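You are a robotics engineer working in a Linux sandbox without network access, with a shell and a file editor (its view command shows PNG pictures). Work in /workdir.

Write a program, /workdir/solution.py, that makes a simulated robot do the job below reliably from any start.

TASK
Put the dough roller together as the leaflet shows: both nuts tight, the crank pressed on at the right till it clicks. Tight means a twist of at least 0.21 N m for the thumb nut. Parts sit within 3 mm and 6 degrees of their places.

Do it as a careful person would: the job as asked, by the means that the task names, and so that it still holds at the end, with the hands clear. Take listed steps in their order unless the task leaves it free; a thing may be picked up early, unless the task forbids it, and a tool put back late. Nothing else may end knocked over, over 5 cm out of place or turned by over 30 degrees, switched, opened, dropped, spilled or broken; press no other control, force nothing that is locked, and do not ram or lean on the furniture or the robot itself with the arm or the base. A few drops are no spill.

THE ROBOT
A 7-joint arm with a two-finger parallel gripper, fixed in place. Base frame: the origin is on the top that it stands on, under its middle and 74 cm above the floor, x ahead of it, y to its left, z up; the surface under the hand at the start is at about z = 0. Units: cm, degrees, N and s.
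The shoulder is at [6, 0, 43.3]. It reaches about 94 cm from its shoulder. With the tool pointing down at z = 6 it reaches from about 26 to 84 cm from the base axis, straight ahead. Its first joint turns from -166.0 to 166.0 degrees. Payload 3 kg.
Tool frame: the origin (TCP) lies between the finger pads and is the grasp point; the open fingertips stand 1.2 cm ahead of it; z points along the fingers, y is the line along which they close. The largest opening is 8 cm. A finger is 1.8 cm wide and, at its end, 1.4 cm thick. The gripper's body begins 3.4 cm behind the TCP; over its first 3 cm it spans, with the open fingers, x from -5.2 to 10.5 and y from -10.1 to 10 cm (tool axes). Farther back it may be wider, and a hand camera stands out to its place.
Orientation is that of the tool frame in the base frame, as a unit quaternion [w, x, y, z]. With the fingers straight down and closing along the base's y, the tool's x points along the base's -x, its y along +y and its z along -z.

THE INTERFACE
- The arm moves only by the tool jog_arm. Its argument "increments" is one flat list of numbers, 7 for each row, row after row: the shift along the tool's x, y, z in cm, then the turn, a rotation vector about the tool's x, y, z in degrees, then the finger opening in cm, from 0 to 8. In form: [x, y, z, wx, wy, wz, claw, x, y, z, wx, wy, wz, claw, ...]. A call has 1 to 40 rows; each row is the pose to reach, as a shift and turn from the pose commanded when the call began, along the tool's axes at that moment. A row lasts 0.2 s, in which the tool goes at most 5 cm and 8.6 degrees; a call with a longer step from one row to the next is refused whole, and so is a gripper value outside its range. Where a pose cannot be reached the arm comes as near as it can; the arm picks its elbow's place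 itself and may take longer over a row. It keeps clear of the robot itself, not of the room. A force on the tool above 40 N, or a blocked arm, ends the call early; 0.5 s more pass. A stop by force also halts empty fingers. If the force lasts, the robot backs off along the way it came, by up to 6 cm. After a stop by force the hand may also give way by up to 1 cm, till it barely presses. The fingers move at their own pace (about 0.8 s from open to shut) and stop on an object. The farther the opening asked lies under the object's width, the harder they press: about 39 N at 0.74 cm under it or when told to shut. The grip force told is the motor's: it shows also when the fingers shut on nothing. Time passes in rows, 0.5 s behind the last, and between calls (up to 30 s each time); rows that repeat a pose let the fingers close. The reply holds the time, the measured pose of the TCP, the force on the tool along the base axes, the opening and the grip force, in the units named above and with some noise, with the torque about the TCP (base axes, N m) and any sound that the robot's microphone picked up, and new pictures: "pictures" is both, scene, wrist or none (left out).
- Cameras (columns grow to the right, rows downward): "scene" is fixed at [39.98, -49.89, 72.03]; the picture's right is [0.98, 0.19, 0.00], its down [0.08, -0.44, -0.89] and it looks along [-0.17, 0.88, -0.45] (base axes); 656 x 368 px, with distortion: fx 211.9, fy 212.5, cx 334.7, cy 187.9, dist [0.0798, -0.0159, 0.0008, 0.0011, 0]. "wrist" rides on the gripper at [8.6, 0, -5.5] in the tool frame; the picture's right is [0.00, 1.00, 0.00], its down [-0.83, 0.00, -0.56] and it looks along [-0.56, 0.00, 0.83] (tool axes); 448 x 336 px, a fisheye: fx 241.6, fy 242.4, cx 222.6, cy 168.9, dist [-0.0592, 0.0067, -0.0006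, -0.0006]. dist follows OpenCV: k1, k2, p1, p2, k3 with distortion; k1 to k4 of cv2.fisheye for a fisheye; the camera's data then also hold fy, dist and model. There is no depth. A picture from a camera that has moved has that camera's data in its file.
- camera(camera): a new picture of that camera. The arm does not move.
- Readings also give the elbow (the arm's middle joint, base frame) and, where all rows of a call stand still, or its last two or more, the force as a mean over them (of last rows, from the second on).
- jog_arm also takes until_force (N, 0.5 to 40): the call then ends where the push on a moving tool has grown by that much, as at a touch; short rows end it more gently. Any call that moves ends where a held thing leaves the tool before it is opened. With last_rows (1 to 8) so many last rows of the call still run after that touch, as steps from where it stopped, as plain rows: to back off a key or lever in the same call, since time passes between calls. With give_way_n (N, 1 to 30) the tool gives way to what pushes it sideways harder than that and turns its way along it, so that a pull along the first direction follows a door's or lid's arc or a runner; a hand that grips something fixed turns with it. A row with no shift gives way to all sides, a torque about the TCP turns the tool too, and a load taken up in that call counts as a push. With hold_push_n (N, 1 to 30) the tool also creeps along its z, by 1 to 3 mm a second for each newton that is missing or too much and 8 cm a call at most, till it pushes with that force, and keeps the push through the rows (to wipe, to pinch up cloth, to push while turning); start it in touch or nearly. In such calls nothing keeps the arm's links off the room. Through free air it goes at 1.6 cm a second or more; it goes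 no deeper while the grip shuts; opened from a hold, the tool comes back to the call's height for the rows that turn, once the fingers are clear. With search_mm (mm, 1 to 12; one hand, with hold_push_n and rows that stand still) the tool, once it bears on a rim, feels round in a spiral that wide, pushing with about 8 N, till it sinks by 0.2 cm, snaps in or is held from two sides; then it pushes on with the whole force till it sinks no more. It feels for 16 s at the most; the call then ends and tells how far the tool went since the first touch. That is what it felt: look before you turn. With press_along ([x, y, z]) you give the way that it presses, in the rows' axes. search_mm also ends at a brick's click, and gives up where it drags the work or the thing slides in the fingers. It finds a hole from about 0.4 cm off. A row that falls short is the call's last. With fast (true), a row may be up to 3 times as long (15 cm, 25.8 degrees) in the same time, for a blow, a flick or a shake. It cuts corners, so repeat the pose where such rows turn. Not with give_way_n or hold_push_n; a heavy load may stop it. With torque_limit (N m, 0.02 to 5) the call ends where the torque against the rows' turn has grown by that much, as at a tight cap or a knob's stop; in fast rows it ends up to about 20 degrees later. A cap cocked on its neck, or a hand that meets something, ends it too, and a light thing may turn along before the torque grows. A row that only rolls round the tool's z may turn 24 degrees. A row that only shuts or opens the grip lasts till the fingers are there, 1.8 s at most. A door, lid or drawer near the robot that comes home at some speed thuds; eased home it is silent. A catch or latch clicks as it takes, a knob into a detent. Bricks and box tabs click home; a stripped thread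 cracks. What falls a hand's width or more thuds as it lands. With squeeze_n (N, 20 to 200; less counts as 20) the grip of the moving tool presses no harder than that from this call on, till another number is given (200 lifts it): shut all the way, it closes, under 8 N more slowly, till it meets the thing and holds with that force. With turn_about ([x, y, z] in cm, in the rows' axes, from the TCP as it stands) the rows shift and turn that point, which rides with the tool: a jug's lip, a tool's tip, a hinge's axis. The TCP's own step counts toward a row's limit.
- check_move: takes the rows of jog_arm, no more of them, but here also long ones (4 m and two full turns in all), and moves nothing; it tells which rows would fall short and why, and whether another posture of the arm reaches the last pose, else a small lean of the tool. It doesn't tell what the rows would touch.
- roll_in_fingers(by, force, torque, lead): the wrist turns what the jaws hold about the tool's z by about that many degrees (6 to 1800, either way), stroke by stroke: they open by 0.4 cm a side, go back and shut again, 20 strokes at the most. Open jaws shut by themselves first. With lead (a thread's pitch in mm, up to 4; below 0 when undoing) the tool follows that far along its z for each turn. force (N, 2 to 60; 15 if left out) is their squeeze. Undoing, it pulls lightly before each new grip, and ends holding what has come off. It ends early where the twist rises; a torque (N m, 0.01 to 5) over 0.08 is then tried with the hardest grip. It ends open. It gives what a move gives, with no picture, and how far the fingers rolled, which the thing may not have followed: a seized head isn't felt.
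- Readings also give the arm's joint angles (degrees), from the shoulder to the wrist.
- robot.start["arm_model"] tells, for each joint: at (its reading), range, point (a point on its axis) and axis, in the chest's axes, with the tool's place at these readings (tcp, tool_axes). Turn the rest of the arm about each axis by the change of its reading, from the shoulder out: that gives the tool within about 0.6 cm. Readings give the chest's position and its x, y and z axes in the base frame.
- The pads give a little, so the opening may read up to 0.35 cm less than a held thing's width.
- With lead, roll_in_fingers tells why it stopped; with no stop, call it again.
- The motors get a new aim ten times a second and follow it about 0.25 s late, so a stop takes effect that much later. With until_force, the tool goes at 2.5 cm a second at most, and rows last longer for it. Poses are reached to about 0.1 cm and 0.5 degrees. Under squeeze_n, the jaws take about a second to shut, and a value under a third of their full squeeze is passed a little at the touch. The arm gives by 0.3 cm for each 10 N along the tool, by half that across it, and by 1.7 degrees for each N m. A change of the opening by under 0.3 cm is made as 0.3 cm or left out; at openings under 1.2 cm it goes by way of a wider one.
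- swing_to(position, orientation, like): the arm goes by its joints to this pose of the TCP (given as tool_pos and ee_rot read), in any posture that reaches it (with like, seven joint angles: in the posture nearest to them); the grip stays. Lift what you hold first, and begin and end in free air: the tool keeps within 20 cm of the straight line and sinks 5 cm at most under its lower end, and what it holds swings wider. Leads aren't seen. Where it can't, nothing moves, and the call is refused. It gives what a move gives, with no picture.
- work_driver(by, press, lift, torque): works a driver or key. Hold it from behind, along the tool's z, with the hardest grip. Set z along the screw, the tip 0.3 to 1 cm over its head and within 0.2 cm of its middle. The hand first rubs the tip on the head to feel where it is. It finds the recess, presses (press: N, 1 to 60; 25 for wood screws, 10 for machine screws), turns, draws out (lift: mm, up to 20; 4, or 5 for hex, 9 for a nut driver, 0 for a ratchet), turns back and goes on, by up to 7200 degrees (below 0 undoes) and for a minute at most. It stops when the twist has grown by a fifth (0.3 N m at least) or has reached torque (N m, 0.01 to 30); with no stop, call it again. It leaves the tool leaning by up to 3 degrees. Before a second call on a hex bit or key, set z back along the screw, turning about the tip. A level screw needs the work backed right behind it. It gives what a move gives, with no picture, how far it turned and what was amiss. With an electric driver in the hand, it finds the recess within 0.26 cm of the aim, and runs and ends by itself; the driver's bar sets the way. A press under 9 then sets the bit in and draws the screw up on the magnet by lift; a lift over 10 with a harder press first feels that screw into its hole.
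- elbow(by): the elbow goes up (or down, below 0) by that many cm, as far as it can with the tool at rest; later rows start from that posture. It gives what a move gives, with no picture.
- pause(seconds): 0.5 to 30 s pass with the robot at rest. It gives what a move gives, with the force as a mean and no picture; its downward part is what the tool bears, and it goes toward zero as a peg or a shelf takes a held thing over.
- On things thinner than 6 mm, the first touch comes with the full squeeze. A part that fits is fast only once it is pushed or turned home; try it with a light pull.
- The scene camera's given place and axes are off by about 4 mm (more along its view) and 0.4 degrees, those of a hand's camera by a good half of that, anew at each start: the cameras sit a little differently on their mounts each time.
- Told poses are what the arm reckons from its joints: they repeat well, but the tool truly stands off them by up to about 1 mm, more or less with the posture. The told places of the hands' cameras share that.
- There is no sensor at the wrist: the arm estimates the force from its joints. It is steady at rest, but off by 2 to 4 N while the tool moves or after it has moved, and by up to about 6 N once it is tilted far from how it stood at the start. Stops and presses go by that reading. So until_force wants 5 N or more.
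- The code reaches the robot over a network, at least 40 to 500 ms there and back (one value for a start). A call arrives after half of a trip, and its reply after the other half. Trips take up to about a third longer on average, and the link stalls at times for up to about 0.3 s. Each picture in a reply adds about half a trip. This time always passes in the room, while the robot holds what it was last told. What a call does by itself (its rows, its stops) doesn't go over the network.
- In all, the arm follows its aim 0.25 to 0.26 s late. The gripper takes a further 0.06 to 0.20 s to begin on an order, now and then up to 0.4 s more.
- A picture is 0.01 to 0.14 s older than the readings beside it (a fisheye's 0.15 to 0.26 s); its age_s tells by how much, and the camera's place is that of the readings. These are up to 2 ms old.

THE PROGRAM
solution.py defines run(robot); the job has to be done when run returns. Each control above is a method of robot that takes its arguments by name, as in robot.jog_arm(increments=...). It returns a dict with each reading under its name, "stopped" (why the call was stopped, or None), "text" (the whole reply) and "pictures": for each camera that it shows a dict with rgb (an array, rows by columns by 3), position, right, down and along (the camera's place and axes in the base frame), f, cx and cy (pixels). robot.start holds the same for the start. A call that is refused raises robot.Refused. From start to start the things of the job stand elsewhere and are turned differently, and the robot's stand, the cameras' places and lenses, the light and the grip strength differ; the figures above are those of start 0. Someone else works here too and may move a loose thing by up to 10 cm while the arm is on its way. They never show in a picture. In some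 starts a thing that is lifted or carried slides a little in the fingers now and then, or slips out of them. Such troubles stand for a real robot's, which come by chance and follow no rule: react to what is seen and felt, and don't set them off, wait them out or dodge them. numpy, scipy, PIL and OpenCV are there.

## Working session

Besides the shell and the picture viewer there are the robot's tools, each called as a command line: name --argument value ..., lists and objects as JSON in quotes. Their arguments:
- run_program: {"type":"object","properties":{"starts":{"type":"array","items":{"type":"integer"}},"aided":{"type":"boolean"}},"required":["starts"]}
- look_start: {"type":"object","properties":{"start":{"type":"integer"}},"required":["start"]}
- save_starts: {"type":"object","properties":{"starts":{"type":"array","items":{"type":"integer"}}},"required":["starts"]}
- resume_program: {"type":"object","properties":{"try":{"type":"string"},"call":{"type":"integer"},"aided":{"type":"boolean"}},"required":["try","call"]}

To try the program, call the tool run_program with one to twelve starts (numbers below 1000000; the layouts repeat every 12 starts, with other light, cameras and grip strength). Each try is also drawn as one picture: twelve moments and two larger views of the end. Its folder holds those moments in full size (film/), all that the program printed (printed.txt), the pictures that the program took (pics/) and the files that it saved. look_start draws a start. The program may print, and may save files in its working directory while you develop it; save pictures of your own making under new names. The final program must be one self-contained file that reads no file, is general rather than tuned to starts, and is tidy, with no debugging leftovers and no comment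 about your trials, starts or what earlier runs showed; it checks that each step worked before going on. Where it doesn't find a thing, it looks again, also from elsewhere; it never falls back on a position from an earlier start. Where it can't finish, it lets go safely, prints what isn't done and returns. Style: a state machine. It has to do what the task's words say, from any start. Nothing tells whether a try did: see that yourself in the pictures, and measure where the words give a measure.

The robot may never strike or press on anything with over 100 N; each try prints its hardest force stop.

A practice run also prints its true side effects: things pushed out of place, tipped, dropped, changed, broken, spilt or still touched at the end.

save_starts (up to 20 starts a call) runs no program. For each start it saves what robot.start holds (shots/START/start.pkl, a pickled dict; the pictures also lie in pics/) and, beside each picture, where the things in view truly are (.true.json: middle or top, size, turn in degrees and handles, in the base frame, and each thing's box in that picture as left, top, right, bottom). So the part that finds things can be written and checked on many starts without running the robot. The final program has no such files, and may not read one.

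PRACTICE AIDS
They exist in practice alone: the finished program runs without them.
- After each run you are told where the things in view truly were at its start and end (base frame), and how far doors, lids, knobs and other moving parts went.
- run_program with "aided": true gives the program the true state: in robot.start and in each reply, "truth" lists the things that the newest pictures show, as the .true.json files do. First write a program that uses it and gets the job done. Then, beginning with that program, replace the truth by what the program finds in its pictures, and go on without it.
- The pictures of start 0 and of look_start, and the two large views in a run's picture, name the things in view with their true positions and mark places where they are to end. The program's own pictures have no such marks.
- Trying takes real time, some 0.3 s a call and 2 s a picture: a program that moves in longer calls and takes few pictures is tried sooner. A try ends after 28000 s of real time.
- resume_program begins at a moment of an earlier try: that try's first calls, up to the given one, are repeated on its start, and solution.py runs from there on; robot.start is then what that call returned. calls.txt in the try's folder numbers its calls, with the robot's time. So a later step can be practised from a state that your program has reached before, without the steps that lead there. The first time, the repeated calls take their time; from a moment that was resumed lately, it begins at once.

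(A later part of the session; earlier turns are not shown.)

run_program --starts '[94,95,96,97,98,99,100,101,102,103,104,105]'

```text
start 94: the program ran to its end; ended at 1169 s after 382 calls; force stops 0; side effects: none; picture: runs/052_start94/film.png
truly, at the start (base frame, cm): roller base middle [40.9, -32.6, 6.5], turned -45.0 degrees; bearing block middle [22.4, -30.2, 1.9], turned -63.0 degrees; bearing block middle [18.1, -21.6, 1.9], turned -44.0 degrees; bearing block middle [50.8, -53.1, 1.9], turned -40.0 degrees; bearing block middle [54.7, -55.2, 1.9], turned -55.0 degrees; plain roller middle [23.5, -12.1, 2.3], turned 30.0 degrees; drive roller middle [31.1, -8.8, 2.3], turned -150.0 degrees; dough shelf middle [20.6, -40.3, 3.1], turned -36.0 degrees; top block middle [56.0, -37.1, 0.8], turned -42.0 degrees; dough shelf middle [34.5, -50.3, 3.1], turned -76.0 degrees; top block middle [51.1, -45.7, 0.8], turned -43.0 degrees; tie bar middle [69.2, -45.0, 0.4], turned -57.0 degrees; thumb nut middle [64.3, -51.2, 0.8], turned -40.0 degrees; thumb nut middle [59.3, -64.4, 0.8], turned -84.0 degrees; roller crank middle [47.1, -63.3, 1.1], turned 54.0 degrees; roller leaflet middle [61.6, -13.8, 13.3], turned -43.0 degrees
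truly, at the end (base frame, cm): roller base middle [40.8, -32.6, 6.5], turned -45.0 degrees; bearing block middle [35.1, -26.8, 3.2], turned 135.0 degrees; bearing block middle [46.6, -38.4, 3.2], turned -45.0 degrees; bearing block middle [35.1, -26.9, 6.9], turned -45.0 degrees; bearing block middle [46.6, -38.3, 6.9], turned 135.0 degrees; plain roller middle [40.9, -32.6, 4.4], turned 45.0 degrees; drive roller middle [41.7, -33.3, 8.1], turned -135.0 degrees; dough shelf middle [37.5, -35.9, 4.5], turned 135.0 degrees; top block middle [46.5, -38.4, 9.6], turned 135.0 degrees; dough shelf middle [44.1, -29.2, 4.5], turned -45.0 degrees; top block middle [35.2, -26.9, 9.6], turned -45.0 degrees; tie bar middle [42.2, -31.3, 10.8], turned -45.0 degrees; thumb nut middle [47.9, -37.0, 12.0], turned -73.0 degrees; thumb nut middle [36.4, -25.5, 12.0], turned -29.0 degrees; roller crank middle [49.8, -41.2, 5.3], turned 46.0 degrees; roller leaflet middle [61.6, -13.8, 13.3], turned -43.0 degrees
The dough roller is put together: both nuts are tight and the crank has clicked on.

start 95: the program ran to its end; ended at 1213 s after 391 calls; force stops 0; side effects: none; picture: runs/052_start95/film.png
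truly, at the start (base frame, cm): roller base middle [51.8, 2.2, 6.5], turned 9.0 degrees; bearing block middle [38.3, -3.7, 1.9], turned 4.0 degrees; bearing block middle [32.4, -7.4, 1.9], turned -28.0 degrees; bearing block middle [68.1, -0.1, 1.9], turned 13.0 degrees; bearing block middle [74.7, -0.4, 1.9], turned 32.0 degrees; plain roller middle [28.4, 7.3, 2.3], turned 93.0 degrees; drive roller middle [29.0, 15.6, 2.3], turned -87.0 degrees; dough shelf middle [43.7, -13.8, 3.1], turned -29.0 degrees; top block middle [70.8, 8.5, 0.8], turned -25.0 degrees; dough shelf middle [69.7, -11.5, 3.1], turned -5.0 degrees; top block middle [81.3, -1.0, 0.8], turned 33.0 degrees; tie bar middle [85.1, 17.7, 0.4], turned -15.0 degrees; thumb nut middle [82.4, 8.1, 0.8], turned 35.0 degrees; thumb nut middle [88.8, -2.0, 0.8], turned -25.0 degrees; roller crank middle [85.2, -11.5, 1.1], turned 97.0 degrees; roller leaflet middle [49.9, 32.2, 13.3], turned 2.0 degrees
truly, at the end (base frame, cm): roller base middle [51.8, 2.2, 6.5], turned 9.0 degrees; bearing block middle [43.7, 1.0, 6.9], turned 8.0 degrees; bearing block middle [59.8, 3.5, 6.9], turned 9.0 degrees; bearing block middle [43.8, 1.0, 3.2], turned 8.0 degrees; plain roller middle [51.9, 2.2, 4.4], turned 99.0 degrees; drive roller middle [52.8, 2.5, 8.1], turned -81.0 degrees; dough shelf middle [51.2, 6.8, 4.5], turned 9.0 degrees; top block middle [59.9, 3.4, 9.6], turned 9.0 degrees; dough shelf middle [52.5, -2.5, 4.5], turned 9.0 degrees; top block middle [43.8, 1.0, 9.6], turned 10.0 degrees; tie bar middle [51.6, 4.1, 10.8], turned -171.0 degrees; thumb nut middle [59.5, 5.3, 12.0], turned -35.0 degrees; thumb nut middle [43.5, 2.9, 12.0], turned 89.0 degrees; roller crank middle [63.9, 4.5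, 5.3], turned 99.0 degrees; roller leaflet middle [49.9, 32.2, 13.3], turned 2.0 degrees; roller rest middle [28.2, 11.4, 0.8], turned 3.0 degrees
The dough roller is put together: both nuts are tight and the crank has clicked on.

start 96: the program ran to its end; ended at 1150 s after 432 calls; force stops 0; side effects: none; picture: runs/052_start96/film.png
truly, at the start (base frame, cm): roller base middle [47.9, 14.9, 6.5], turned -3.0 degrees; bearing block middle [27.1, 5.9, 1.9], turned 10.0 degrees; bearing block middle [19.7, -0.2, 1.9], turned 22.0 degrees; bearing block middle [60.8, 7.8, 1.9], turned 12.0 degrees; bearing block middle [67.8, 9.7, 1.9], turned -18.0 degrees; plain roller middle [22.0, 17.3, 2.3], turned 72.0 degrees; drive roller middle [25.5, 24.8, 2.3], turned -108.0 degrees; dough shelf middle [40.0, -6.1, 3.1], turned 0.0 degrees; top block middle [62.3, 16.7, 0.8], turned -10.0 degrees; dough shelf middle [55.9, -2.5, 3.1], turned -13.0 degrees; top block middle [69.0, 17.3, 0.8], turned -22.0 degrees; tie bar middle [72.3, 25.9, 0.4], turned 18.0 degrees; thumb nut middle [83.2, 11.9, 0.8], turned -1.0 degrees; thumb nut middle [76.5, 12.7, 0.8], turned 16.0 degrees; roller crank middle [73.0, -4.5, 1.1], turned 115.0 degrees; roller rest middle [23.3, 21.2, 0.8], turned -18.0 degrees
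truly, at the end (base frame, cm): roller base middle [47.9, 14.9, 6.5], turned -3.0 degrees; bearing block middle [56.0, 14.5, 6.9], turned -3.0 degrees; bearing block middle [39.8, 15.3, 6.9], turned -3.0 degrees; bearing block middle [39.7, 15.3, 3.2], turned -3.0 degrees; bearing block middle [55.9, 14.6, 3.2], turned 177.0 degrees; plain roller middle [47.8, 14.9, 4.4], turned 87.0 degrees; drive roller middle [48.9, 14.9, 8.1], turned -93.0 degrees; dough shelf middle [47.7, 10.3, 4.5], turned -3.0 degrees; top block middle [39.8, 15.4, 9.6], turned -3.0 degrees; dough shelf middle [48.2, 19.6, 4.5], turned -3.0 degrees; top block middle [56.0, 14.5, 9.6], turned -3.0 degrees; tie bar middle [48.1, 16.8, 10.8], turned -3.0 degrees; thumb nut middle [39.9, 17.2, 12.0], turned 97.0 degrees; thumb nut middle [56.1, 16.5, 12.0], turned 25.0 degrees; roller crank middle [60.2, 14.4, 5.3], turned 87.0 degrees; roller leaflet middle [43.2, 43.5, 13.3], turned 4.0 degrees
Trouble in 'grasp': stopped in row 19: the force on the tool changed by as much as was asked; the commanded pose now lies on the row's line, as far along as the tool got
The dough roller is put together: both nuts are tight and the crank has clicked on.

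start 97: the program ran to its end; ended at 1305 s after 425 calls; force stops 0; side effects: none; picture: runs/052_start97/film.png
truly, at the start (base frame, cm): roller base middle [40.4, -38.3, 6.5], turned -49.0 degrees; bearing block middle [20.3, -31.1, 1.9], turned -24.0 degrees; bearing block middle [20.6, -22.6, 1.9], turned -79.0 degrees; bearing block middle [50.4, -51.6, 1.9], turned -34.0 degrees; bearing block middle [43.1, -63.7, 1.9], turned -52.0 degrees; plain roller middle [29.8, -18.7, 2.3], turned 50.0 degrees; drive roller middle [35.8, -13.0, 2.3], turned -130.0 degrees; dough shelf middle [24.7, -46.2, 3.1], turned -40.0 degrees; top block middle [60.6, -39.3, 0.8], turned -49.0 degrees; dough shelf middle [34.7, -57.3, 3.1], turned -47.0 degrees; top block middle [52.3, -60.3, 0.8], turned -54.0 degrees; tie bar middle [70.5, -51.2, 0.4], turned -43.0 degrees; thumb nut middle [59.4, -61.2, 0.8], turned -74.0 degrees; thumb nut middle [69.9, -43.3, 0.8], turned -41.0 degrees; roller crank middle [49.7, -70.2, 1.1], turned 29.0 degrees
truly, at the end (base frame, cm): roller base middle [40.4, -38.3, 6.5], turned -49.0 degrees; bearing block middle [35.1, -32.2, 3.2], turned -49.0 degrees; bearing block middle [45.6, -44.6, 6.9], turned -49.0 degrees; bearing block middle [45.7, -44.5, 3.2], turned -49.0 degrees; bearing block middle [35.1, -32.2, 6.9], turned 131.0 degrees; plain roller middle [40.5, -38.4, 4.4], turned 41.0 degrees; drive roller middle [41.0, -39.1, 8.1], turned -140.0 degrees; dough shelf middle [44.0, -35.3, 4.5], turned 131.0 degrees; top block middle [35.1, -32.2, 9.6], turned 131.0 degrees; dough shelf middle [36.9, -41.4, 4.5], turned 131.0 degrees; top block middle [45.7, -44.5, 9.6], turned 131.0 degrees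; tie bar middle [41.8, -37.2, 10.8], turned -49.0 degrees; thumb nut middle [36.5, -30.9, 12.0], turned 32.0 degrees; thumb nut middle [47.1, -43.2, 12.0], turned -135.0 degrees; roller crank middle [48.4, -47.7, 5.3], turned -140.0 degrees; roller rest middle [32.4, -15.6, 0.8], turned -40.0 degrees
Trouble in 'grasp': stopped in row 18: the force on the tool changed by as much as was asked; the commanded pose now lies on the row's line, as far along as the tool got
The dough roller is put together: both nuts are tight and the crank has clicked on.

start 98: the program ran to its end; ended at 1200 s after 385 calls; force stops 0; side effects: none; picture: runs/052_start98/film.png
truly, at the start (base frame, cm): roller base middle [41.3, -34.6, 6.5], turned -65.0 degrees; bearing block middle [27.8, -27.3, 1.9], turned -32.0 degrees; bearing block middle [20.0, -21.4, 1.9], turned -74.0 degrees; bearing block middle [48.1, -53.5, 1.9], turned -17.0 degrees; bearing block middle [55.4, -57.8, 1.9], turned -48.0 degrees; plain roller middle [24.7, -11.1, 2.3], turned 31.0 degrees; drive roller middle [32.3, -7.7, 2.3], turned -149.0 degrees; dough shelf middle [18.8, -41.7, 3.1], turned -50.0 degrees; top block middle [59.4, -41.2, 0.8], turned -76.0 degrees; dough shelf middle [38.2, -55.8, 3.1], turned -59.0 degrees; top block middle [56.2, -48.6, 0.8], turned -60.0 degrees; tie bar middle [71.4, -49.9, 0.4], turned -49.0 degrees; thumb nut middle [62.8, -61.3, 0.8], turned -37.0 degrees; thumb nut middle [63.7, -53.8, 0.8], turned -71.0 degrees; roller crank middle [46.3, -66.6, 1.1], turned 45.0 degrees
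truly, at the end (base frame, cm): roller base middle [41.3, -34.6, 6.5], turned -65.0 degrees; bearing block middle [44.7, -42.0, 3.2], turned -65.0 degrees; bearing block middle [37.9, -27.3, 3.2], turned -65.0 degrees; bearing block middle [38.0, -27.3, 6.9], turned 114.0 degrees; bearing block middle [44.7, -42.0, 6.9], turned -65.0 degrees; plain roller middle [41.4, -34.7, 4.4], turned 25.0 degrees; drive roller middle [41.8, -35.5, 8.1], turned -155.0 degrees; dough shelf middle [45.6, -32.7, 4.5], turned -66.0 degrees; top block middle [38.0, -27.3, 9.6], turned -66.0 degrees; dough shelf middle [37.1, -36.6, 4.5], turned 115.0 degrees; top block middle [44.7, -42.1, 9.6], turned 115.0 degrees; tie bar middle [43.0, -33.9, 10.8], turned 114.0 degrees; thumb nut middle [39.7, -26.5, 12.0], turned -157.0 degrees; thumb nut middle [46.4, -41.2, 12.0], turned 174.0 degrees; roller crank middle [46.5, -45.9, 5.3], turned 151.0 degrees; roller rest middle [28.3, -8.9, 0.8], turned -59.0 degrees
The dough roller is put together: both nuts are tight and the crank has clicked on.

start 99: the program ran to its end; ended at 1216 s after 406 calls; force stops 0; side effects: none; picture: runs/052_start99/film.png
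truly, at the start (base frame, cm): roller base middle [40.9, -34.1, 6.5], turned -22.0 degrees; bearing block middle [23.7, -28.2, 1.9], turned -35.0 degrees; bearing block middle [16.0, -27.5, 1.9], turned -16.0 degrees; bearing block middle [48.8, -49.5, 1.9], turned -31.0 degrees; bearing block middle [49.4, -56.2, 1.9], turned -40.0 degrees; plain roller middle [21.5, -13.0, 2.3], turned 38.0 degrees; drive roller middle [28.5, -8.8, 2.3], turned -142.0 degrees; dough shelf middle [20.8, -43.2, 3.1], turned -49.0 degrees; top block middle [58.4, -40.2, 0.8], turned -65.0 degrees; dough shelf middle [37.5, -57.9, 3.1], turned -34.0 degrees; top block middle [56.8, -50.6, 0.8], turned -42.0 degrees; tie bar middle [73.9, -46.3, 0.4], turned -44.0 degrees; thumb nut middle [65.4, -51.6, 0.8], turned -60.0 degrees; thumb nut middle [62.6, -60.7, 0.8], turned -79.0 degrees; roller crank middle [54.2, -65.9, 1.1], turned 52.0 degrees
truly, at the end (base frame, cm): roller base middle [40.9, -34.1, 6.5], turned -22.0 degrees; bearing block middle [48.4, -37.2, 6.9], turned -22.0 degrees; bearing block middle [33.4, -31.0, 6.9], turned -22.0 degrees; bearing block middle [33.4, -31.1, 3.2], turned -22.0 degrees; bearing block middle [48.4, -37.2, 3.2], turned -22.0 degrees; plain roller middle [41.0, -34.1, 4.4], turned 68.0 degrees; drive roller middle [41.8, -34.4, 8.1], turned -112.0 degrees; dough shelf middle [42.7, -29.8, 4.5], turned 158.0 degrees; top block middle [48.4, -37.2, 9.6], turned -22.0 degrees; dough shelf middle [39.0, -38.5, 4.5], turned -22.0 degrees; top block middle [33.4, -31.0, 9.6], turned -22.0 degrees; tie bar middle [41.6, -32.4, 10.8], turned 157.0 degrees; thumb nut middle [49.1, -35.4, 12.0], turned -106.0 degrees; thumb nut middle [34.1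, -29.2, 12.0], turned 23.0 degrees; roller crank middle [52.2, -38.9, 5.3], turned -112.0 degrees; roller leaflet middle [60.5, -13.0, 13.3], turned -49.0 degrees
The dough roller is put together: both nuts are tight and the crank has clicked on.

start 100: the program ran to its end; ended at 1307 s after 438 calls; force stops 0; side effects: none; picture: runs/052_start100/film.png
truly, at the start (base frame, cm): roller base middle [42.6, -35.9, 6.5], turned -60.0 degrees; bearing block middle [30.3, -27.2, 1.9], turned -63.0 degrees; bearing block middle [17.1, -32.1, 1.9], turned -33.0 degrees; bearing block middle [44.3, -57.5, 1.9], turned -26.0 degrees; bearing block middle [49.0, -50.5, 1.9], turned -62.0 degrees; plain roller middle [26.2, -11.0, 2.3], turned 52.0 degrees; drive roller middle [32.0, -5.1, 2.3], turned -128.0 degrees; dough shelf middle [22.9, -44.5, 3.1], turned -45.0 degrees; top block middle [59.4, -45.4, 0.8], turned -74.0 degrees; dough shelf middle [34.8, -53.2, 3.1], turned -47.0 degrees; top block middle [61.9, -56.4, 0.8], turned -49.0 degrees; tie bar middle [63.6, -35.4, 0.4], turned -43.0 degrees; thumb nut middle [57.3, -64.6, 0.8], turned -39.0 degrees; thumb nut middle [66.9, -47.8, 0.8], turned -41.0 degrees; roller crank middle [48.3, -67.4, 1.1], turned 48.0 degrees; roller leaflet middle [61.4, -10.0, 13.3], turned -43.0 degrees
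truly, at the end (base frame, cm): roller base middle [42.6, -35.9, 6.5], turned -60.0 degrees; bearing block middle [46.7, -42.9, 3.2], turned -60.0 degrees; bearing block middle [38.5, -28.8, 3.2], turned 120.0 degrees; bearing block middle [46.7, -42.9, 6.9], turned -60.0 degrees; bearing block middle [38.6, -28.8, 6.9], turned -60.0 degrees; plain roller middle [42.6, -35.8, 4.4], turned 30.0 degrees; drive roller middle [43.1, -36.7, 8.1], turned -150.0 degrees; dough shelf middle [46.7, -33.5, 4.5], turned -60.0 degrees; top block middle [46.7, -42.9, 9.6], turned -60.0 degrees; dough shelf middle [38.6, -38.2, 4.5], turned 120.0 degrees; top block middle [38.6, -28.8, 9.6], turned 120.0 degrees; tie bar middle [44.3, -35.0, 10.8], turned -60.0 degrees; thumb nut middle [40.2, -27.9, 12.0], turned 18.0 degrees; thumb nut middle [48.3, -42.0, 12.0], turned 94.0 degrees; roller crank middle [48.9, -46.4, 5.3], turned 30.0 degrees; roller leaflet middle [61.4, -10.0, 13.3], turned -43.0 degrees
Trouble in 'grasp': the fingers did not shut on the thumb nut as they should
The dough roller is put together: both nuts are tight and the crank has clicked on.

start 101: the program ran to its end; ended at 1206 s after 405 calls; force stops 0; side effects: none; picture: runs/052_start101/film.png
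truly, at the start (base frame, cm): roller base middle [52.8, 3.6, 6.5], turned 28.0 degrees; bearing block middle [36.2, -4.3, 1.9], turned -22.0 degrees; bearing block middle [29.8, -6.9, 1.9], turned 28.0 degrees; bearing block middle [70.9, -1.9, 1.9], turned -14.0 degrees; bearing block middle [77.9, -0.2, 1.9], turned 14.0 degrees; plain roller middle [24.1, 6.2, 2.3], turned 80.0 degrees; drive roller middle [26.5, 14.1, 2.3], turned -100.0 degrees; dough shelf middle [42.3, -14.1, 3.1], turned -6.0 degrees; top block middle [73.3, 6.9, 0.8], turned 8.0 degrees; dough shelf middle [65.6, -16.1, 3.1], turned 2.0 degrees; top block middle [78.4, 7.7, 0.8], turned 13.0 degrees; tie bar middle [77.5, 13.9, 0.4], turned 3.0 degrees; thumb nut middle [90.1, 0.8, 0.8], turned -6.0 degrees; thumb nut middle [84.3, -4.9, 0.8], turned 3.0 degrees; roller crank middle [85.4, -13.4, 1.1], turned 102.0 degrees
truly, at the end (base frame, cm): roller base middle [52.8, 3.7, 6.5], turned 28.0 degrees; bearing block middle [60.0, 7.5, 6.9], turned -152.0 degrees; bearing block middle [45.7, -0.2, 6.9], turned 28.0 degrees; bearing block middle [45.7, -0.2, 3.2], turned 28.0 degrees; plain roller middle [52.9, 3.7, 4.4], turned 119.0 degrees; drive roller middle [53.7, 4.2, 8.1], turned -62.0 degrees; dough shelf middle [55.1, -0.5, 4.5], turned -151.0 degrees; top block middle [60.0, 7.5, 9.6], turned -152.0 degrees; dough shelf middle [50.6, 7.7, 4.5], turned -152.0 degrees; top block middle [45.7, -0.2, 9.6], turned 29.0 degrees; tie bar middle [51.9, 5.3, 10.8], turned -152.0 degrees; thumb nut middle [44.8, 1.5, 12.0], turned 65.0 degrees; thumb nut middle [59.0, 9.2, 12.0], turned 67.0 degrees; roller crank middle [63.6, 9.6, 5.3], turned 119.0 degrees; roller leaflet middle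 [59.8, 33.9, 13.3], turned 7.0 degrees; roller rest middle [24.8, 10.3, 0.8], turned -10.0 degrees
The dough roller is put together: both nuts are tight and the crank has clicked on.

start 102: the program ran to its end; ended at 1104 s after 374 calls; force stops 0; side effects: none; picture: runs/052_start102/film.png
truly, at the start (base frame, cm): roller base middle [41.7, -32.7, 6.5], turned -44.0 degrees; bearing block middle [24.9, -26.9, 1.9], turned -42.0 degrees; bearing block middle [16.6, -20.4, 1.9], turned -48.0 degrees; bearing block middle [43.5, -50.0, 1.9], turned -37.0 degrees; bearing block middle [52.6, -53.3, 1.9], turned -65.0 degrees; plain roller middle [25.3, -11.2, 2.3], turned 33.0 degrees; drive roller middle [32.7, -7.6, 2.3], turned -147.0 degrees; dough shelf middle [20.2, -37.2, 3.1], turned -27.0 degrees; top block middle [49.3, -44.8, 0.8], turned -63.0 degrees; dough shelf middle [31.0, -48.7, 3.1], turned -50.0 degrees; top block middle [59.0, -53.7, 0.8], turned -56.0 degrees; tie bar middle [65.2, -46.0, 0.4], turned -45.0 degrees; thumb nut middle [51.8, -66.5, 0.8], turned -42.0 degrees; thumb nut middle [54.9, -62.2, 0.8], turned -32.0 degrees; roller crank middle [43.7, -60.2, 1.1], turned 84.0 degrees
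truly, at the end (base frame, cm): roller base middle [41.7, -32.7, 6.5], turned -44.0 degrees; bearing block middle [35.9, -27.0, 6.9], turned -44.0 degrees; bearing block middle [47.5, -38.3, 3.2], turned -44.0 degrees; bearing block middle [47.5, -38.3, 6.9], turned -44.0 degrees; bearing block middle [35.9, -27.0, 3.2], turned -44.0 degrees; plain roller middle [41.8, -32.7, 4.4], turned 46.0 degrees; drive roller middle [42.5, -33.3, 8.1], turned -134.0 degrees; dough shelf middle [38.5, -36.1, 4.5], turned 136.0 degrees; top block middle [35.9, -27.0, 9.6], turned -44.0 degrees; dough shelf middle [45.0, -29.4, 4.5], turned 136.0 degrees; top block middle [47.5, -38.3, 9.6], turned -45.0 degrees; tie bar middle [43.0, -31.3, 10.8], turned 136.0 degrees; thumb nut middle [37.2, -25.7, 12.0], turned 71.0 degrees; thumb nut middle [48.8, -36.9, 12.0], turned -6.0 degrees; roller crank middle [50.7, -41.1, 5.3], turned 46.0 degrees; roller rest middle [28.8, -9.0, 0.8], turned -57.0 degrees
The dough roller is put together: both nuts are tight and the crank has clicked on.

start 103: the program ran to its end; ended at 1068 s after 373 calls; force stops 0; side effects: none; picture: runs/052_start103/film.png
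truly, at the start (base frame, cm): roller base middle [41.2, -34.0, 6.5], turned -44.0 degrees; bearing block middle [25.8, -27.8, 1.9], turned -26.0 degrees; bearing block middle [21.4, -22.5, 1.9], turned -24.0 degrees; bearing block middle [48.5, -55.5, 1.9], turned -22.0 degrees; bearing block middle [50.2, -45.4, 1.9], turned -53.0 degrees; plain roller middle [24.2, -12.4, 2.3], turned 61.0 degrees; drive roller middle [29.0, -5.7, 2.3], turned -119.0 degrees; dough shelf middle [19.5, -37.1, 3.1], turned -52.0 degrees; top block middle [53.7, -48.5, 0.8], turned -49.0 degrees; dough shelf middle [35.8, -48.6, 3.1], turned -34.0 degrees; top block middle [56.0, -39.2, 0.8], turned -55.0 degrees; tie bar middle [68.9, -46.5, 0.4], turned -48.0 degrees; thumb nut middle [57.8, -61.0, 0.8], turned -24.0 degrees; thumb nut middle [58.7, -54.0, 0.8], turned -18.0 degrees; roller crank middle [49.5, -64.7, 1.1], turned 44.0 degrees; roller leaflet middle [65.0, -19.5, 13.3], turned -36.0 degrees
truly, at the end (base frame, cm): roller base middle [41.2, -33.9, 6.5], turned -44.0 degrees; bearing block middle [47.0, -39.5, 3.2], turned -44.0 degrees; bearing block middle [35.4, -28.4, 6.9], turned -44.0 degrees; bearing block middle [47.1, -39.6, 6.9], turned 136.0 degrees; bearing block middle [35.3, -28.3, 3.2], turned 136.0 degrees; plain roller middle [41.3, -34.0, 4.4], turned 46.0 degrees; drive roller middle [41.9, -34.6, 8.1], turned -134.0 degrees; dough shelf middle [44.4, -30.6, 4.5], turned 136.0 degrees; top block middle [47.1, -39.6, 9.6], turned 136.0 degrees; dough shelf middle [38.0, -37.3, 4.5], turned -43.0 degrees; top block middle [35.4, -28.4, 9.6], turned -44.0 degrees; tie bar middle [42.5, -32.6, 10.8], turned -44.0 degrees; thumb nut middle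 [36.7, -26.9, 12.0], turned 96.0 degrees; thumb nut middle [48.4, -38.2, 12.0], turned -15.0 degrees; roller crank middle [50.3, -42.2, 5.3], turned 47.0 degrees; roller leaflet middle [65.0, -19.5, 13.3], turned -36.0 degrees
The dough roller is put together: both nuts are tight and the crank has clicked on.

start 104: the program ran to its end; ended at 1303 s after 401 calls; force stops 0; side effects: none; picture: runs/052_start104/film.png
truly, at the start (base frame, cm): roller base middle [40.9, -36.3, 6.5], turned -41.0 degrees; bearing block middle [29.3, -24.7, 1.9], turned -16.0 degrees; bearing block middle [16.3, -26.7, 1.9], turned -57.0 degrees; bearing block middle [49.2, -53.2, 1.9], turned -42.0 degrees; bearing block middle [45.1, -64.1, 1.9], turned -47.0 degrees; plain roller middle [22.5, -10.9, 2.3], turned 18.0 degrees; drive roller middle [30.6, -9.3, 2.3], turned -162.0 degrees; dough shelf middle [19.9, -42.8, 3.1], turned -44.0 degrees; top block middle [56.9, -31.6, 0.8], turned -31.0 degrees; dough shelf middle [37.8, -55.0, 3.1], turned -26.0 degrees; top block middle [56.7, -40.9, 0.8], turned -74.0 degrees; tie bar middle [72.7, -44.2, 0.4], turned -42.0 degrees; thumb nut middle [62.3, -62.3, 0.8], turned -36.0 degrees; thumb nut middle [56.8, -53.1, 0.8], turned -7.0 degrees; roller crank middle [49.2, -70.3, 1.1], turned 42.0 degrees; roller leaflet middle [61.0, -11.0, 13.3], turned -48.0 degrees
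truly, at the end (base frame, cm): roller base middle [40.9, -36.3, 6.5], turned -41.0 degrees; bearing block middle [47.0, -41.6, 6.9], turned -41.0 degrees; bearing block middle [47.1, -41.6, 3.2], turned -41.0 degrees; bearing block middle [34.8, -31.0, 6.9], turned -41.0 degrees; bearing block middle [34.8, -31.0, 3.2], turned -41.0 degrees; plain roller middle [41.0, -36.3, 4.4], turned 50.0 degrees; drive roller middle [41.7, -36.9, 8.1], turned -131.0 degrees; dough shelf middle [44.0, -32.7, 4.5], turned 140.0 degrees; top block middle [47.1, -41.7, 9.6], turned 139.0 degrees; dough shelf middle [37.9, -39.9, 4.5], turned -41.0 degrees; top block middle [34.8, -31.1, 9.6], turned 139.0 degrees; tie bar middle [42.2, -34.9, 10.8], turned 139.0 degrees; thumb nut middle [36.0, -29.6, 12.0], turned 50.0 degrees; thumb nut middle [48.3, -40.1, 12.0], turned -34.0 degrees; roller crank middle [50.4, -44.3, 5.3], turned 49.0 degrees; roller leaflet middle [61.0, -11.0, 13.3], turned -48.0 degrees
The dough roller is put together: both nuts are tight and the crank has clicked on.

start 105: the program ran to its end; ended at 669 s after 320 calls; force stops 0; side effects: none; picture: runs/052_start105/film.png
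truly, at the start (base frame, cm): roller base middle [29.1, 40.9, 6.5], turned 72.0 degrees; bearing block middle [21.2, 25.8, 1.9], turned 70.0 degrees; bearing block middle [24.0, 16.4, 1.9], turned 51.0 degrees; bearing block middle [44.6, 49.3, 1.9], turned 44.0 degrees; bearing block middle [49.8, 54.8, 1.9], turned 64.0 degrees; plain roller middle [8.5, 28.0, 2.3], turned 144.0 degrees; drive roller middle [2.4, 33.6, 2.3], turned -36.0 degrees; dough shelf middle [34.4, 20.6, 3.1], turned 48.0 degrees; top block middle [38.8, 58.8, 0.8], turned 67.0 degrees; dough shelf middle [53.0, 40.8, 3.1], turned 61.0 degrees; top block middle [45.7, 62.6, 0.8], turned 39.0 degrees; tie bar middle [44.3, 71.9, 0.4], turned 51.0 degrees; thumb nut middle [59.4, 64.2, 0.8], turned 31.0 degrees; thumb nut middle [53.1, 59.3, 0.8], turned 49.0 degrees; roller crank middle [63.4, 50.1, 1.1], turned 113.0 degrees; roller leaflet middle [7.5, 60.8, 13.3], turned 46.0 degrees
truly, at the end (base frame, cm): roller base middle [29.1, 40.9, 6.5], turned 72.0 degrees; bearing block middle [26.7, 33.2, 6.9], turned 72.0 degrees; bearing block middle [31.7, 48.6, 6.9], turned 72.0 degrees; bearing block middle [26.7, 33.2, 3.2], turned -108.0 degrees; bearing block middle [31.6, 48.6, 3.2], turned -108.0 degrees; plain roller middle [29.1, 41.0, 4.4], turned -18.0 degrees; drive roller middle [29.5, 41.9, 8.1], turned -18.0 degrees; dough shelf middle [33.6, 39.5, 4.5], turned -107.0 degrees; top block middle [31.6, 48.5, 9.6], turned -108.0 degrees; dough shelf middle [24.7, 42.3, 4.5], turned 72.0 degrees; top block middle [26.7, 33.1, 9.6], turned 72.0 degrees; tie bar middle [40.1, 78.9, 0.4], turned 15.0 degrees; thumb nut middle [59.4, 64.2, 0.8], turned 31.0 degrees; thumb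 nut middle [47.9, 36.1, 0.8], turned 72.0 degrees; roller crank middle [63.4, 50.1, 1.1], turned 113.0 degrees; roller leaflet middle [7.5, 60.8, 13.3], turned 46.0 degrees
Trouble in 'grasp': the fingers did not shut on the tie bar as they should
Trouble in 'choose': no tie bar is in reach
Trouble in 'choose': no tie bar is in reach
Trouble in 'choose': no tie bar is in reach
Trouble in 'choose': no tie bar is in reach
Not done: tie bar, right thumb nut, left thumb nut, crank
```

```bash
cd /workdir; grep -n -A200 "^tie bar" runs/052_start105/log.txt | grep -v "locate\|    look" | cut -c1-220 | head -70; ls runs/052_start105/s_* | tail -22
```

```text
218:tie bar fin r84 w 2.2 [-0.  -0.   1.7] lean 22 cam+1 short 0.0 cost 1.0 0.0 0.1
221-    width 0.0 2.2 28.1
222-Trouble in 'grasp': the fingers did not shut on the tie bar as they should
227-    base  sup 0.67 seen 939 [-0.07  0.    0.07  0.01  0.    0.09] 
234-    found tie bar 2.27 [40.19 78.82  0.4 ] yaw 15 [-0. -0.  1.]
235-    shelf rear shelf sup 0.75 seen 268 [ 0.03 -0.04  0.01  0.4   0.18  0.2 ] match 0.74
236-    shelf front shelf sup 0.68 seen 267 [-0.    0.01  0.05 -0.08 -0.08  0.8 ] match 0.67
242-    base  sup 0.67 seen 937 [-0.   -0.    0.07  0.01  0.    0.04] 
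249-    tumbled match 0.93 sup 0.85 merit 0.69 ev 174.6 True [40.06 78.77  0.84] [0.   0.44 0.9 ]
250-    tumbled match 0.77 sup 0.74 merit 0.61 ev 96.4 True [41.01 79.02  0.85] [-0.   -0.43  0.9 ]
251-    tumbled match 0.80 sup 0.76 merit 0.62 ev 109.6 True [39.14 78.52  0.85] [-0.    0.44  0.9 ]
252-    tumbled match 0.58 sup 0.45 merit 0.40 ev -88.7 False [40.12 78.23  1.64] [ 0.01  1.   -0.02]
253-    tumbled match 0.75 sup 0.72 merit 0.59 ev 78.4 True [41.84 79.24  0.84] [0.   0.44 0.9 ]
254-    tumbled match 0.74 sup 0.72 merit 0.59 ev 79.7 True [41.89 79.24  0.85] [-0.   -0.44  0.9 ]
255-    tumbled match 0.80 sup 0.71 merit 0.73 ev 211.0 True [40.07 78.78  0.4 ] [-0. -0.  1.]
256:tie bar STG askew 0>0 to [48. 36.] r80 w 2.92 [-0.   -0.    1.45] lean 0 cam+0 short 0.0 cost 0.2 0.0 0.0
259-    flips thumb nut [23.2   2.48]
260-    width 2.93 2.92 36.5
262-    held sup 0.93 seen 41 merit 0.80 doubt 0.00
263-    held sup 0.47 seen 39 merit 0.36 doubt 0.18
264-    moved [-0.02  0.03 -0.09 -0.05 -0.15  0.  ]
266-    held sup 0.93 seen 40 merit 0.80 doubt 0.00
267-    held sup 0.83 seen 39 merit 0.73 doubt 0.18
268-    moved [ 0.01  0.01 -0.01 -0.04 -0.03 -0.  ]
271-    flips thumb nut [24.28  1.05]
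272-Trouble in 'choose': no tie bar is in reach
277-    base  sup 0.67 seen 939 [ 0.   -0.    0.08  0.01  0.    0.04] 
284-    shelf rear shelf sup 0.74 seen 261 [ 0.02 -0.04  0.03  0.43  0.13  0.14] match 0.73
285-    shelf front shelf sup 0.68 seen 269 [ 0.    0.02  0.05 -0.06 -0.1   0.7 ] match 0.68
286-Trouble in 'choose': no tie bar is in reach
291-    base  sup 0.69 seen 942 [-0.01  0.01  0.07  0.01 -0.    0.01] 
298-    shelf rear shelf sup 0.80 seen 270 [ 0.03 -0.03  0.    0.37  0.14  0.19] match 0.78
299-    shelf front shelf sup 0.67 seen 271 [-0.01  0.02  0.04 -0.12 -0.09  0.61] match 0.67
300-Trouble in 'choose': no tie bar is in reach
305-    base  sup 0.66 seen 938 [0.01 0.02 0.1  0.01 0.   0.01] 
312-    shelf rear shelf sup 0.78 seen 262 [ 0.03 -0.05  0.02  0.54  0.05  0.16] match 0.76
313-    shelf front shelf sup 0.67 seen 269 [ 0.01  0.01  0.07  0.01 -0.08  0.7 ] match 0.67
314-Trouble in 'choose': no tie bar is in reach
315-Not done: tie bar, right thumb nut, left thumb nut, crank
runs/052_start105/s_509.3_096-recover.pkl
runs/052_start105/s_514.3_097-search.pkl
runs/052_start105/s_566.1_098-choose.pkl
runs/052_start105/s_566.1_099-approach.pkl
runs/052_start105/s_581.8_100-grasp.pkl
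runs/052_start105/s_592.1_101-carry.pkl
runs/052_start105/s_595.0_102-lay_down.pkl
runs/052_start105/s_606.0_103-choose.pkl
runs/052_start105/s_606.0_104-recover.pkl
runs/052_start105/s_610.0_105-search.pkl
runs/052_start105/s_628.3_106-choose.pkl
runs/052_start105/s_628.3_107-recover.pkl
runs/052_start105/s_632.2_108-search.pkl
runs/052_start105/s_646.8_109-choose.pkl
runs/052_start105/s_646.8_110-recover.pkl
runs/052_start105/s_650.8_111-search.pkl
runs/052_start105/s_665.3_112-choose.pkl
runs/052_start105/s_665.3_113-give_up.pkl
runs/052_start105/s_69.9_003-choose.pkl
runs/052_start105/s_69.9_004-approach.pkl
runs/052_start105/s_89.1_005-grasp.pkl
runs/052_start105/s_97.6_006-carry.pkl
```

View /workdir/runs/052_start105/film.png

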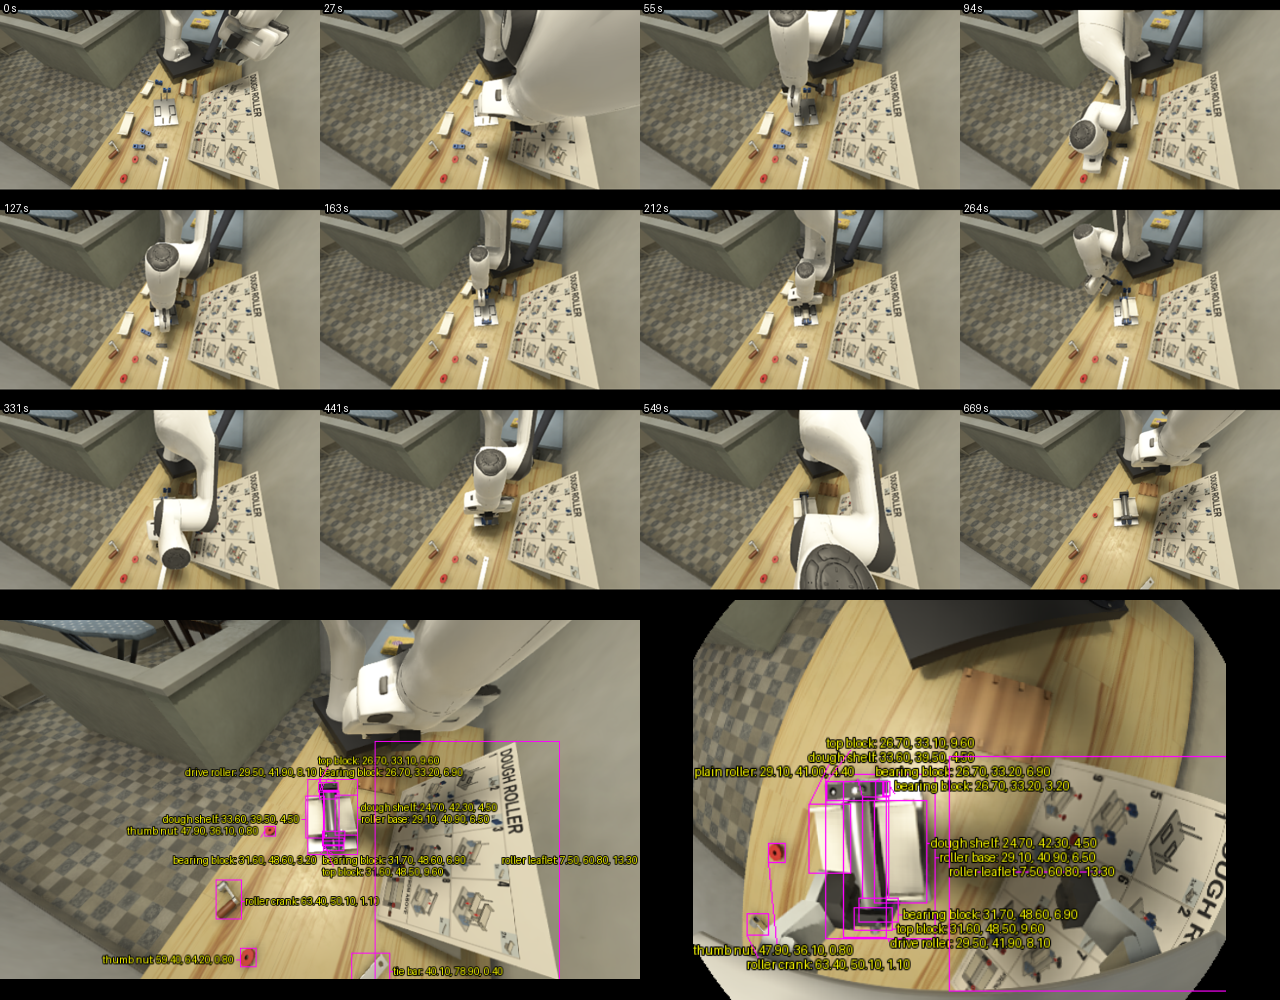

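```bash
cd /workdir && cat dev/snap.py; cat tmp/rk2.py | head -60; grep -n "BAR\b" src/20_models.py; grep -n -A14 "^BAR_SHAPE\|^BAR =" src/20_models.py
```

```text
import glob,sys,time,json,os
src=''.join(open(f).read() for f in sorted(glob.glob('src/[1-6]*.py')))
exec(compile(src,'<sol>','exec'))
exec(open('dev/draw.py').read())
np.set_printoptions(precision=2,suppress=True,linewidth=170)
def note(*a): print('   ', *a)
def log(what, name, fit, match=None): print('   ', what, name, 'sup %.2f seen %.0f' % (fit.support, fit.seen), fit.step, '' if match is None else 'match %.2f' % match)
def log_plan(st, p):
    t = p.thing
    print(st.name, 'fin' if p.lands is None else 'STG askew %.0f>%.0f to %s'%(t.kind.askew(t.pose),t.kind.askew(p.lands),p.lands[:2,3].round()) if not p.dragged else 'DRAG %s'%(p.lands-t.pose)[:2,3], 'r%.0f' % np.hypot(*t.middle[:2]), 'w', p.grip.width, p.grip.pose[:3, 3], 'lean %.0f cam%+d' % (lean(t.pose @ p.grip.pose), np.sign((t.pose @ p.grip.pose)[2, 0].round(2))), 'short', p.leave and p.leave.short,'out',p.take.out, 'cost %.1f %.1f %.1f' % (p.grip.cost, p.take.cost, p.leave.cost if p.leave else 0))
class U(pickle.Unpickler):
    def persistent_load(self, n): return None if n == 'robot' else globals()[n[6:]] if n.startswith('class ') else KINDS[n]
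def snap(run,n):
    job=U(open(glob.glob(f'runs/{run}/s_*_{n:03d}-*.pkl')[0],'rb')).load()
    if not hasattr(job.arm,'offset'): job.arm.offset=np.zeros(3)
    return job
exec(open('dev/snap.py').read())
import copy
def simulate(job,nut,verbose=False):
    """borrow / sweep loop on the plan level"""
    rest=[t for t in job.things if t.kind is REST][0]; out=[]
    for borrow in range(4):
        if np.linalg.norm((nut.middle-job.kinematics.shoulder)[:2])<85: return out+['OK']
        job.troubles=0; p=job.plan_raking()
        if p is None: return out+['stuck r%.1f'%np.linalg.norm((nut.middle-job.kinematics.shoulder)[:2])]
        if not p.raked: p.thing.pose=p.lands; out.append('clear %s'%p.lands[:2,3].round()); continue
        s=[]; job.held=rest
        for k in range(10):
            w=job.far(nut) and Planner(job.kinematics,[t for t in job.things if t is not rest],nut,job.step,job.base.pose).sweep(p.grip,job.table)
            if not w: break
            s.append(round(angle_between(w[1],unit((job.kinematics.shoulder-nut.middle)*(1,1,0))))); nut.pose=raised(nut.pose,STROKE,w[1])
        job.held=None
        out.append((round(lean(p.grip.pose)),int(np.sign(p.grip.pose[0,3]*p.grip.pose[1,3])),s,round(np.linalg.norm((nut.middle-job.kinematics.shoulder)[:2]),1)))
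    return out+['many']
job=snap('048_start92',129); job.raked=None
nut=[t for t in job.things if t.kind is NUT and not t.seated][0]
t=time.time(); print(simulate(job,nut),time.time()-t)
for s in (83,84,85,90,91,93):
    run=f'048_start{s}'
    n=[int(os.path.basename(f).split('_')[2][:3]) for f in sorted(glob.glob(f'runs/{run}/s_*finish_step.pkl'),key=lambda f:os.path.basename(f).split('_')[2])][-3]+1
    for r,da in ((88.5,0),(90,-3),(90,3),(92,0)):
        job=snap(run,n); job.raked=None; job.step=next(s for s in job.steps if not s.done)
        nut=[t for t in job.things if t.kind is NUT and not t.seated][0]
        if not any(t.kind is REST for t in job.things):
            last=loadv(run,len(glob.glob(f'runs/{run}/v*.pkl')))[1]
            print('no rest'); job.things+= [Thing(REST,t.pose) for t in last if t.kind is REST]
        sh=job.kinematics.shoulder*(1,1,0); r0=np.linalg.norm((nut.middle-sh)[:2])
        nut.pose=shift(*sh)@turn(Z,heading(nut.middle-sh)+da)@shift(r)
        t=time.time(); print(s,round(r0),r,da,round(job.table.depth(nut.middle)),simulate(job,nut),round(time.time()-t),flush=True)
144:BAR = Kind("tie bar", BAR_SHAPE,
178:KIT = {BASE: 1, LEAFLET: 1, BLOCK: 4, NUT: 2, TOP: 2, SHELF: 2, PLAIN: 1, DRIVE: 1, BAR: 1, CRANK: 1, REST: 1}
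208:            Step("tie bar", BAR, (0, POST_Y, bar), POST_TOP - bar, slack=0.13),
74:BAR_SHAPE = Shape([Solid(STEEL, 9.5, 1.1, (0, BAR_HEIGHT))],
75-                  [rod(DARK, 2, 0.49, (0, BAR_HEIGHT), (a * POST_X, 0)) for a in (-1, 1)])
76-NUT_SHAPE = Shape([rod(RED, 2, 1.46, (0.55, NUT_HEIGHT)), rod(RED, 2, 0.8, (0, 0.55), rims=())],
77-                  [rod(DARK, 2, 0.42, (0, NUT_HEIGHT))], 0.15)
78-SHELF_SHAPE = Shape([Solid(WHITE, 3.0, 1.45, (0, 4.1)), Solid(WHITE, 6.38, 2.48, (4.1, 4.62))]
79-                    + [Solid(WHITE, (a * 5.84, a * 6.38), 2.48, (4.1, 6.08)) for a in (-1, 1)], pitch=0.3)
80-PLAIN_SHAPE = roller_shape(WHITE, 9.1)
81-DRIVE_SHAPE = roller_shape(STEEL, SHAFT_END)
82-CRANK_SHAPE = Shape([rod(STEEL, 0, 1.08, (0, 1.95)), Solid(STEEL, (0, 0.7), (0.8, 5.5), 0.67),
83-                     rod(STEEL, 0, 1.1, (0, 0.7), (5.5, 0)), rod(BROWN, 0, 1.07, (0.7, 4.92), (5.5, 0))],
84-                    [rod(DARK, 0, 0.78, (0, 1.4), rims=(-1,))], 0.2)
85-REST_SHAPE = Shape([Solid(BROWN, 6.0, 7.0, (0, 0.6))]
86-                   + [Solid(BROWN, (x - 0.5, x + 0.5), (y - 0.25, y + 0.25), (0.6, 1.6))
87-                      for x in (-5, 5) for y in (-6.35, -1.95, 1.95, 6.35)], pitch=0.5)
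88-
--
144:BAR = Kind("tie bar", BAR_SHAPE,
145-           [((x, 0, 0.5), Y, 2.2, 0.2 * abs(x)) for x in (0, -2, 2, -4, 4, -5.5, 5.5, -7, 7)]
146-           + [((0, 0, 0.4), Z, 0.8, 0.3)],
147-           (HALF_TURN, shift(z=BAR_HEIGHT) @ UPSIDE_DOWN, shift(z=BAR_HEIGHT) @ UPSIDE_DOWN @ HALF_TURN), (ON_END,))
148-NUT = Kind("thumb nut", NUT_SHAPE, [((0, 0, 1.1), T[:3, 0], 2.92, 0.0) for T in around(Z, 30, 180)],
149-           around(Z, 30)[1:], (UPSIDE_DOWN, ON_FACE), 0.3, Z)
150-SHELF = Kind("dough shelf", SHELF_SHAPE,
151-             [((x, 0, 5.2), Y, 4.96, 0.15 * abs(x)) for x in (0, -2.5, 2.5)] + [((0, 0, 2.8), Y, 2.9, 0.6)]
152-             + [((x, 0, 6.05), X, 0.54, 0.3) for x in (-6.11, 6.11)]
153-             + [((0, 0, 2.8), X, 6.0, 0.6), ((0, 0, 2.3), Z, 4.62, 0.6)],
154-             rests=(turn(X, 76), UPSIDE_DOWN))
155-ROLLER_PINCHES = [((x, 0, 0.3), Y, 3.5, abs(x)) for x in (0, -1.2, 1.2, -2.4, 2.4)]
156-ROLLER_PINCHES += [(apply(T, (0, 0, 0.6)), T[:3, 1], 3.5, 3.0) for T in (turn(X, -20), turn(X, 20))]
157-ROLLS = [turn(X, angle) for angle in (-10, 10)]
158-PLAIN = Kind("plain roller", PLAIN_SHAPE, ROLLER_PINCHES, [HALF_TURN, *ROLLS, *(HALF_TURN @ ROLLS)], spin=X)
```

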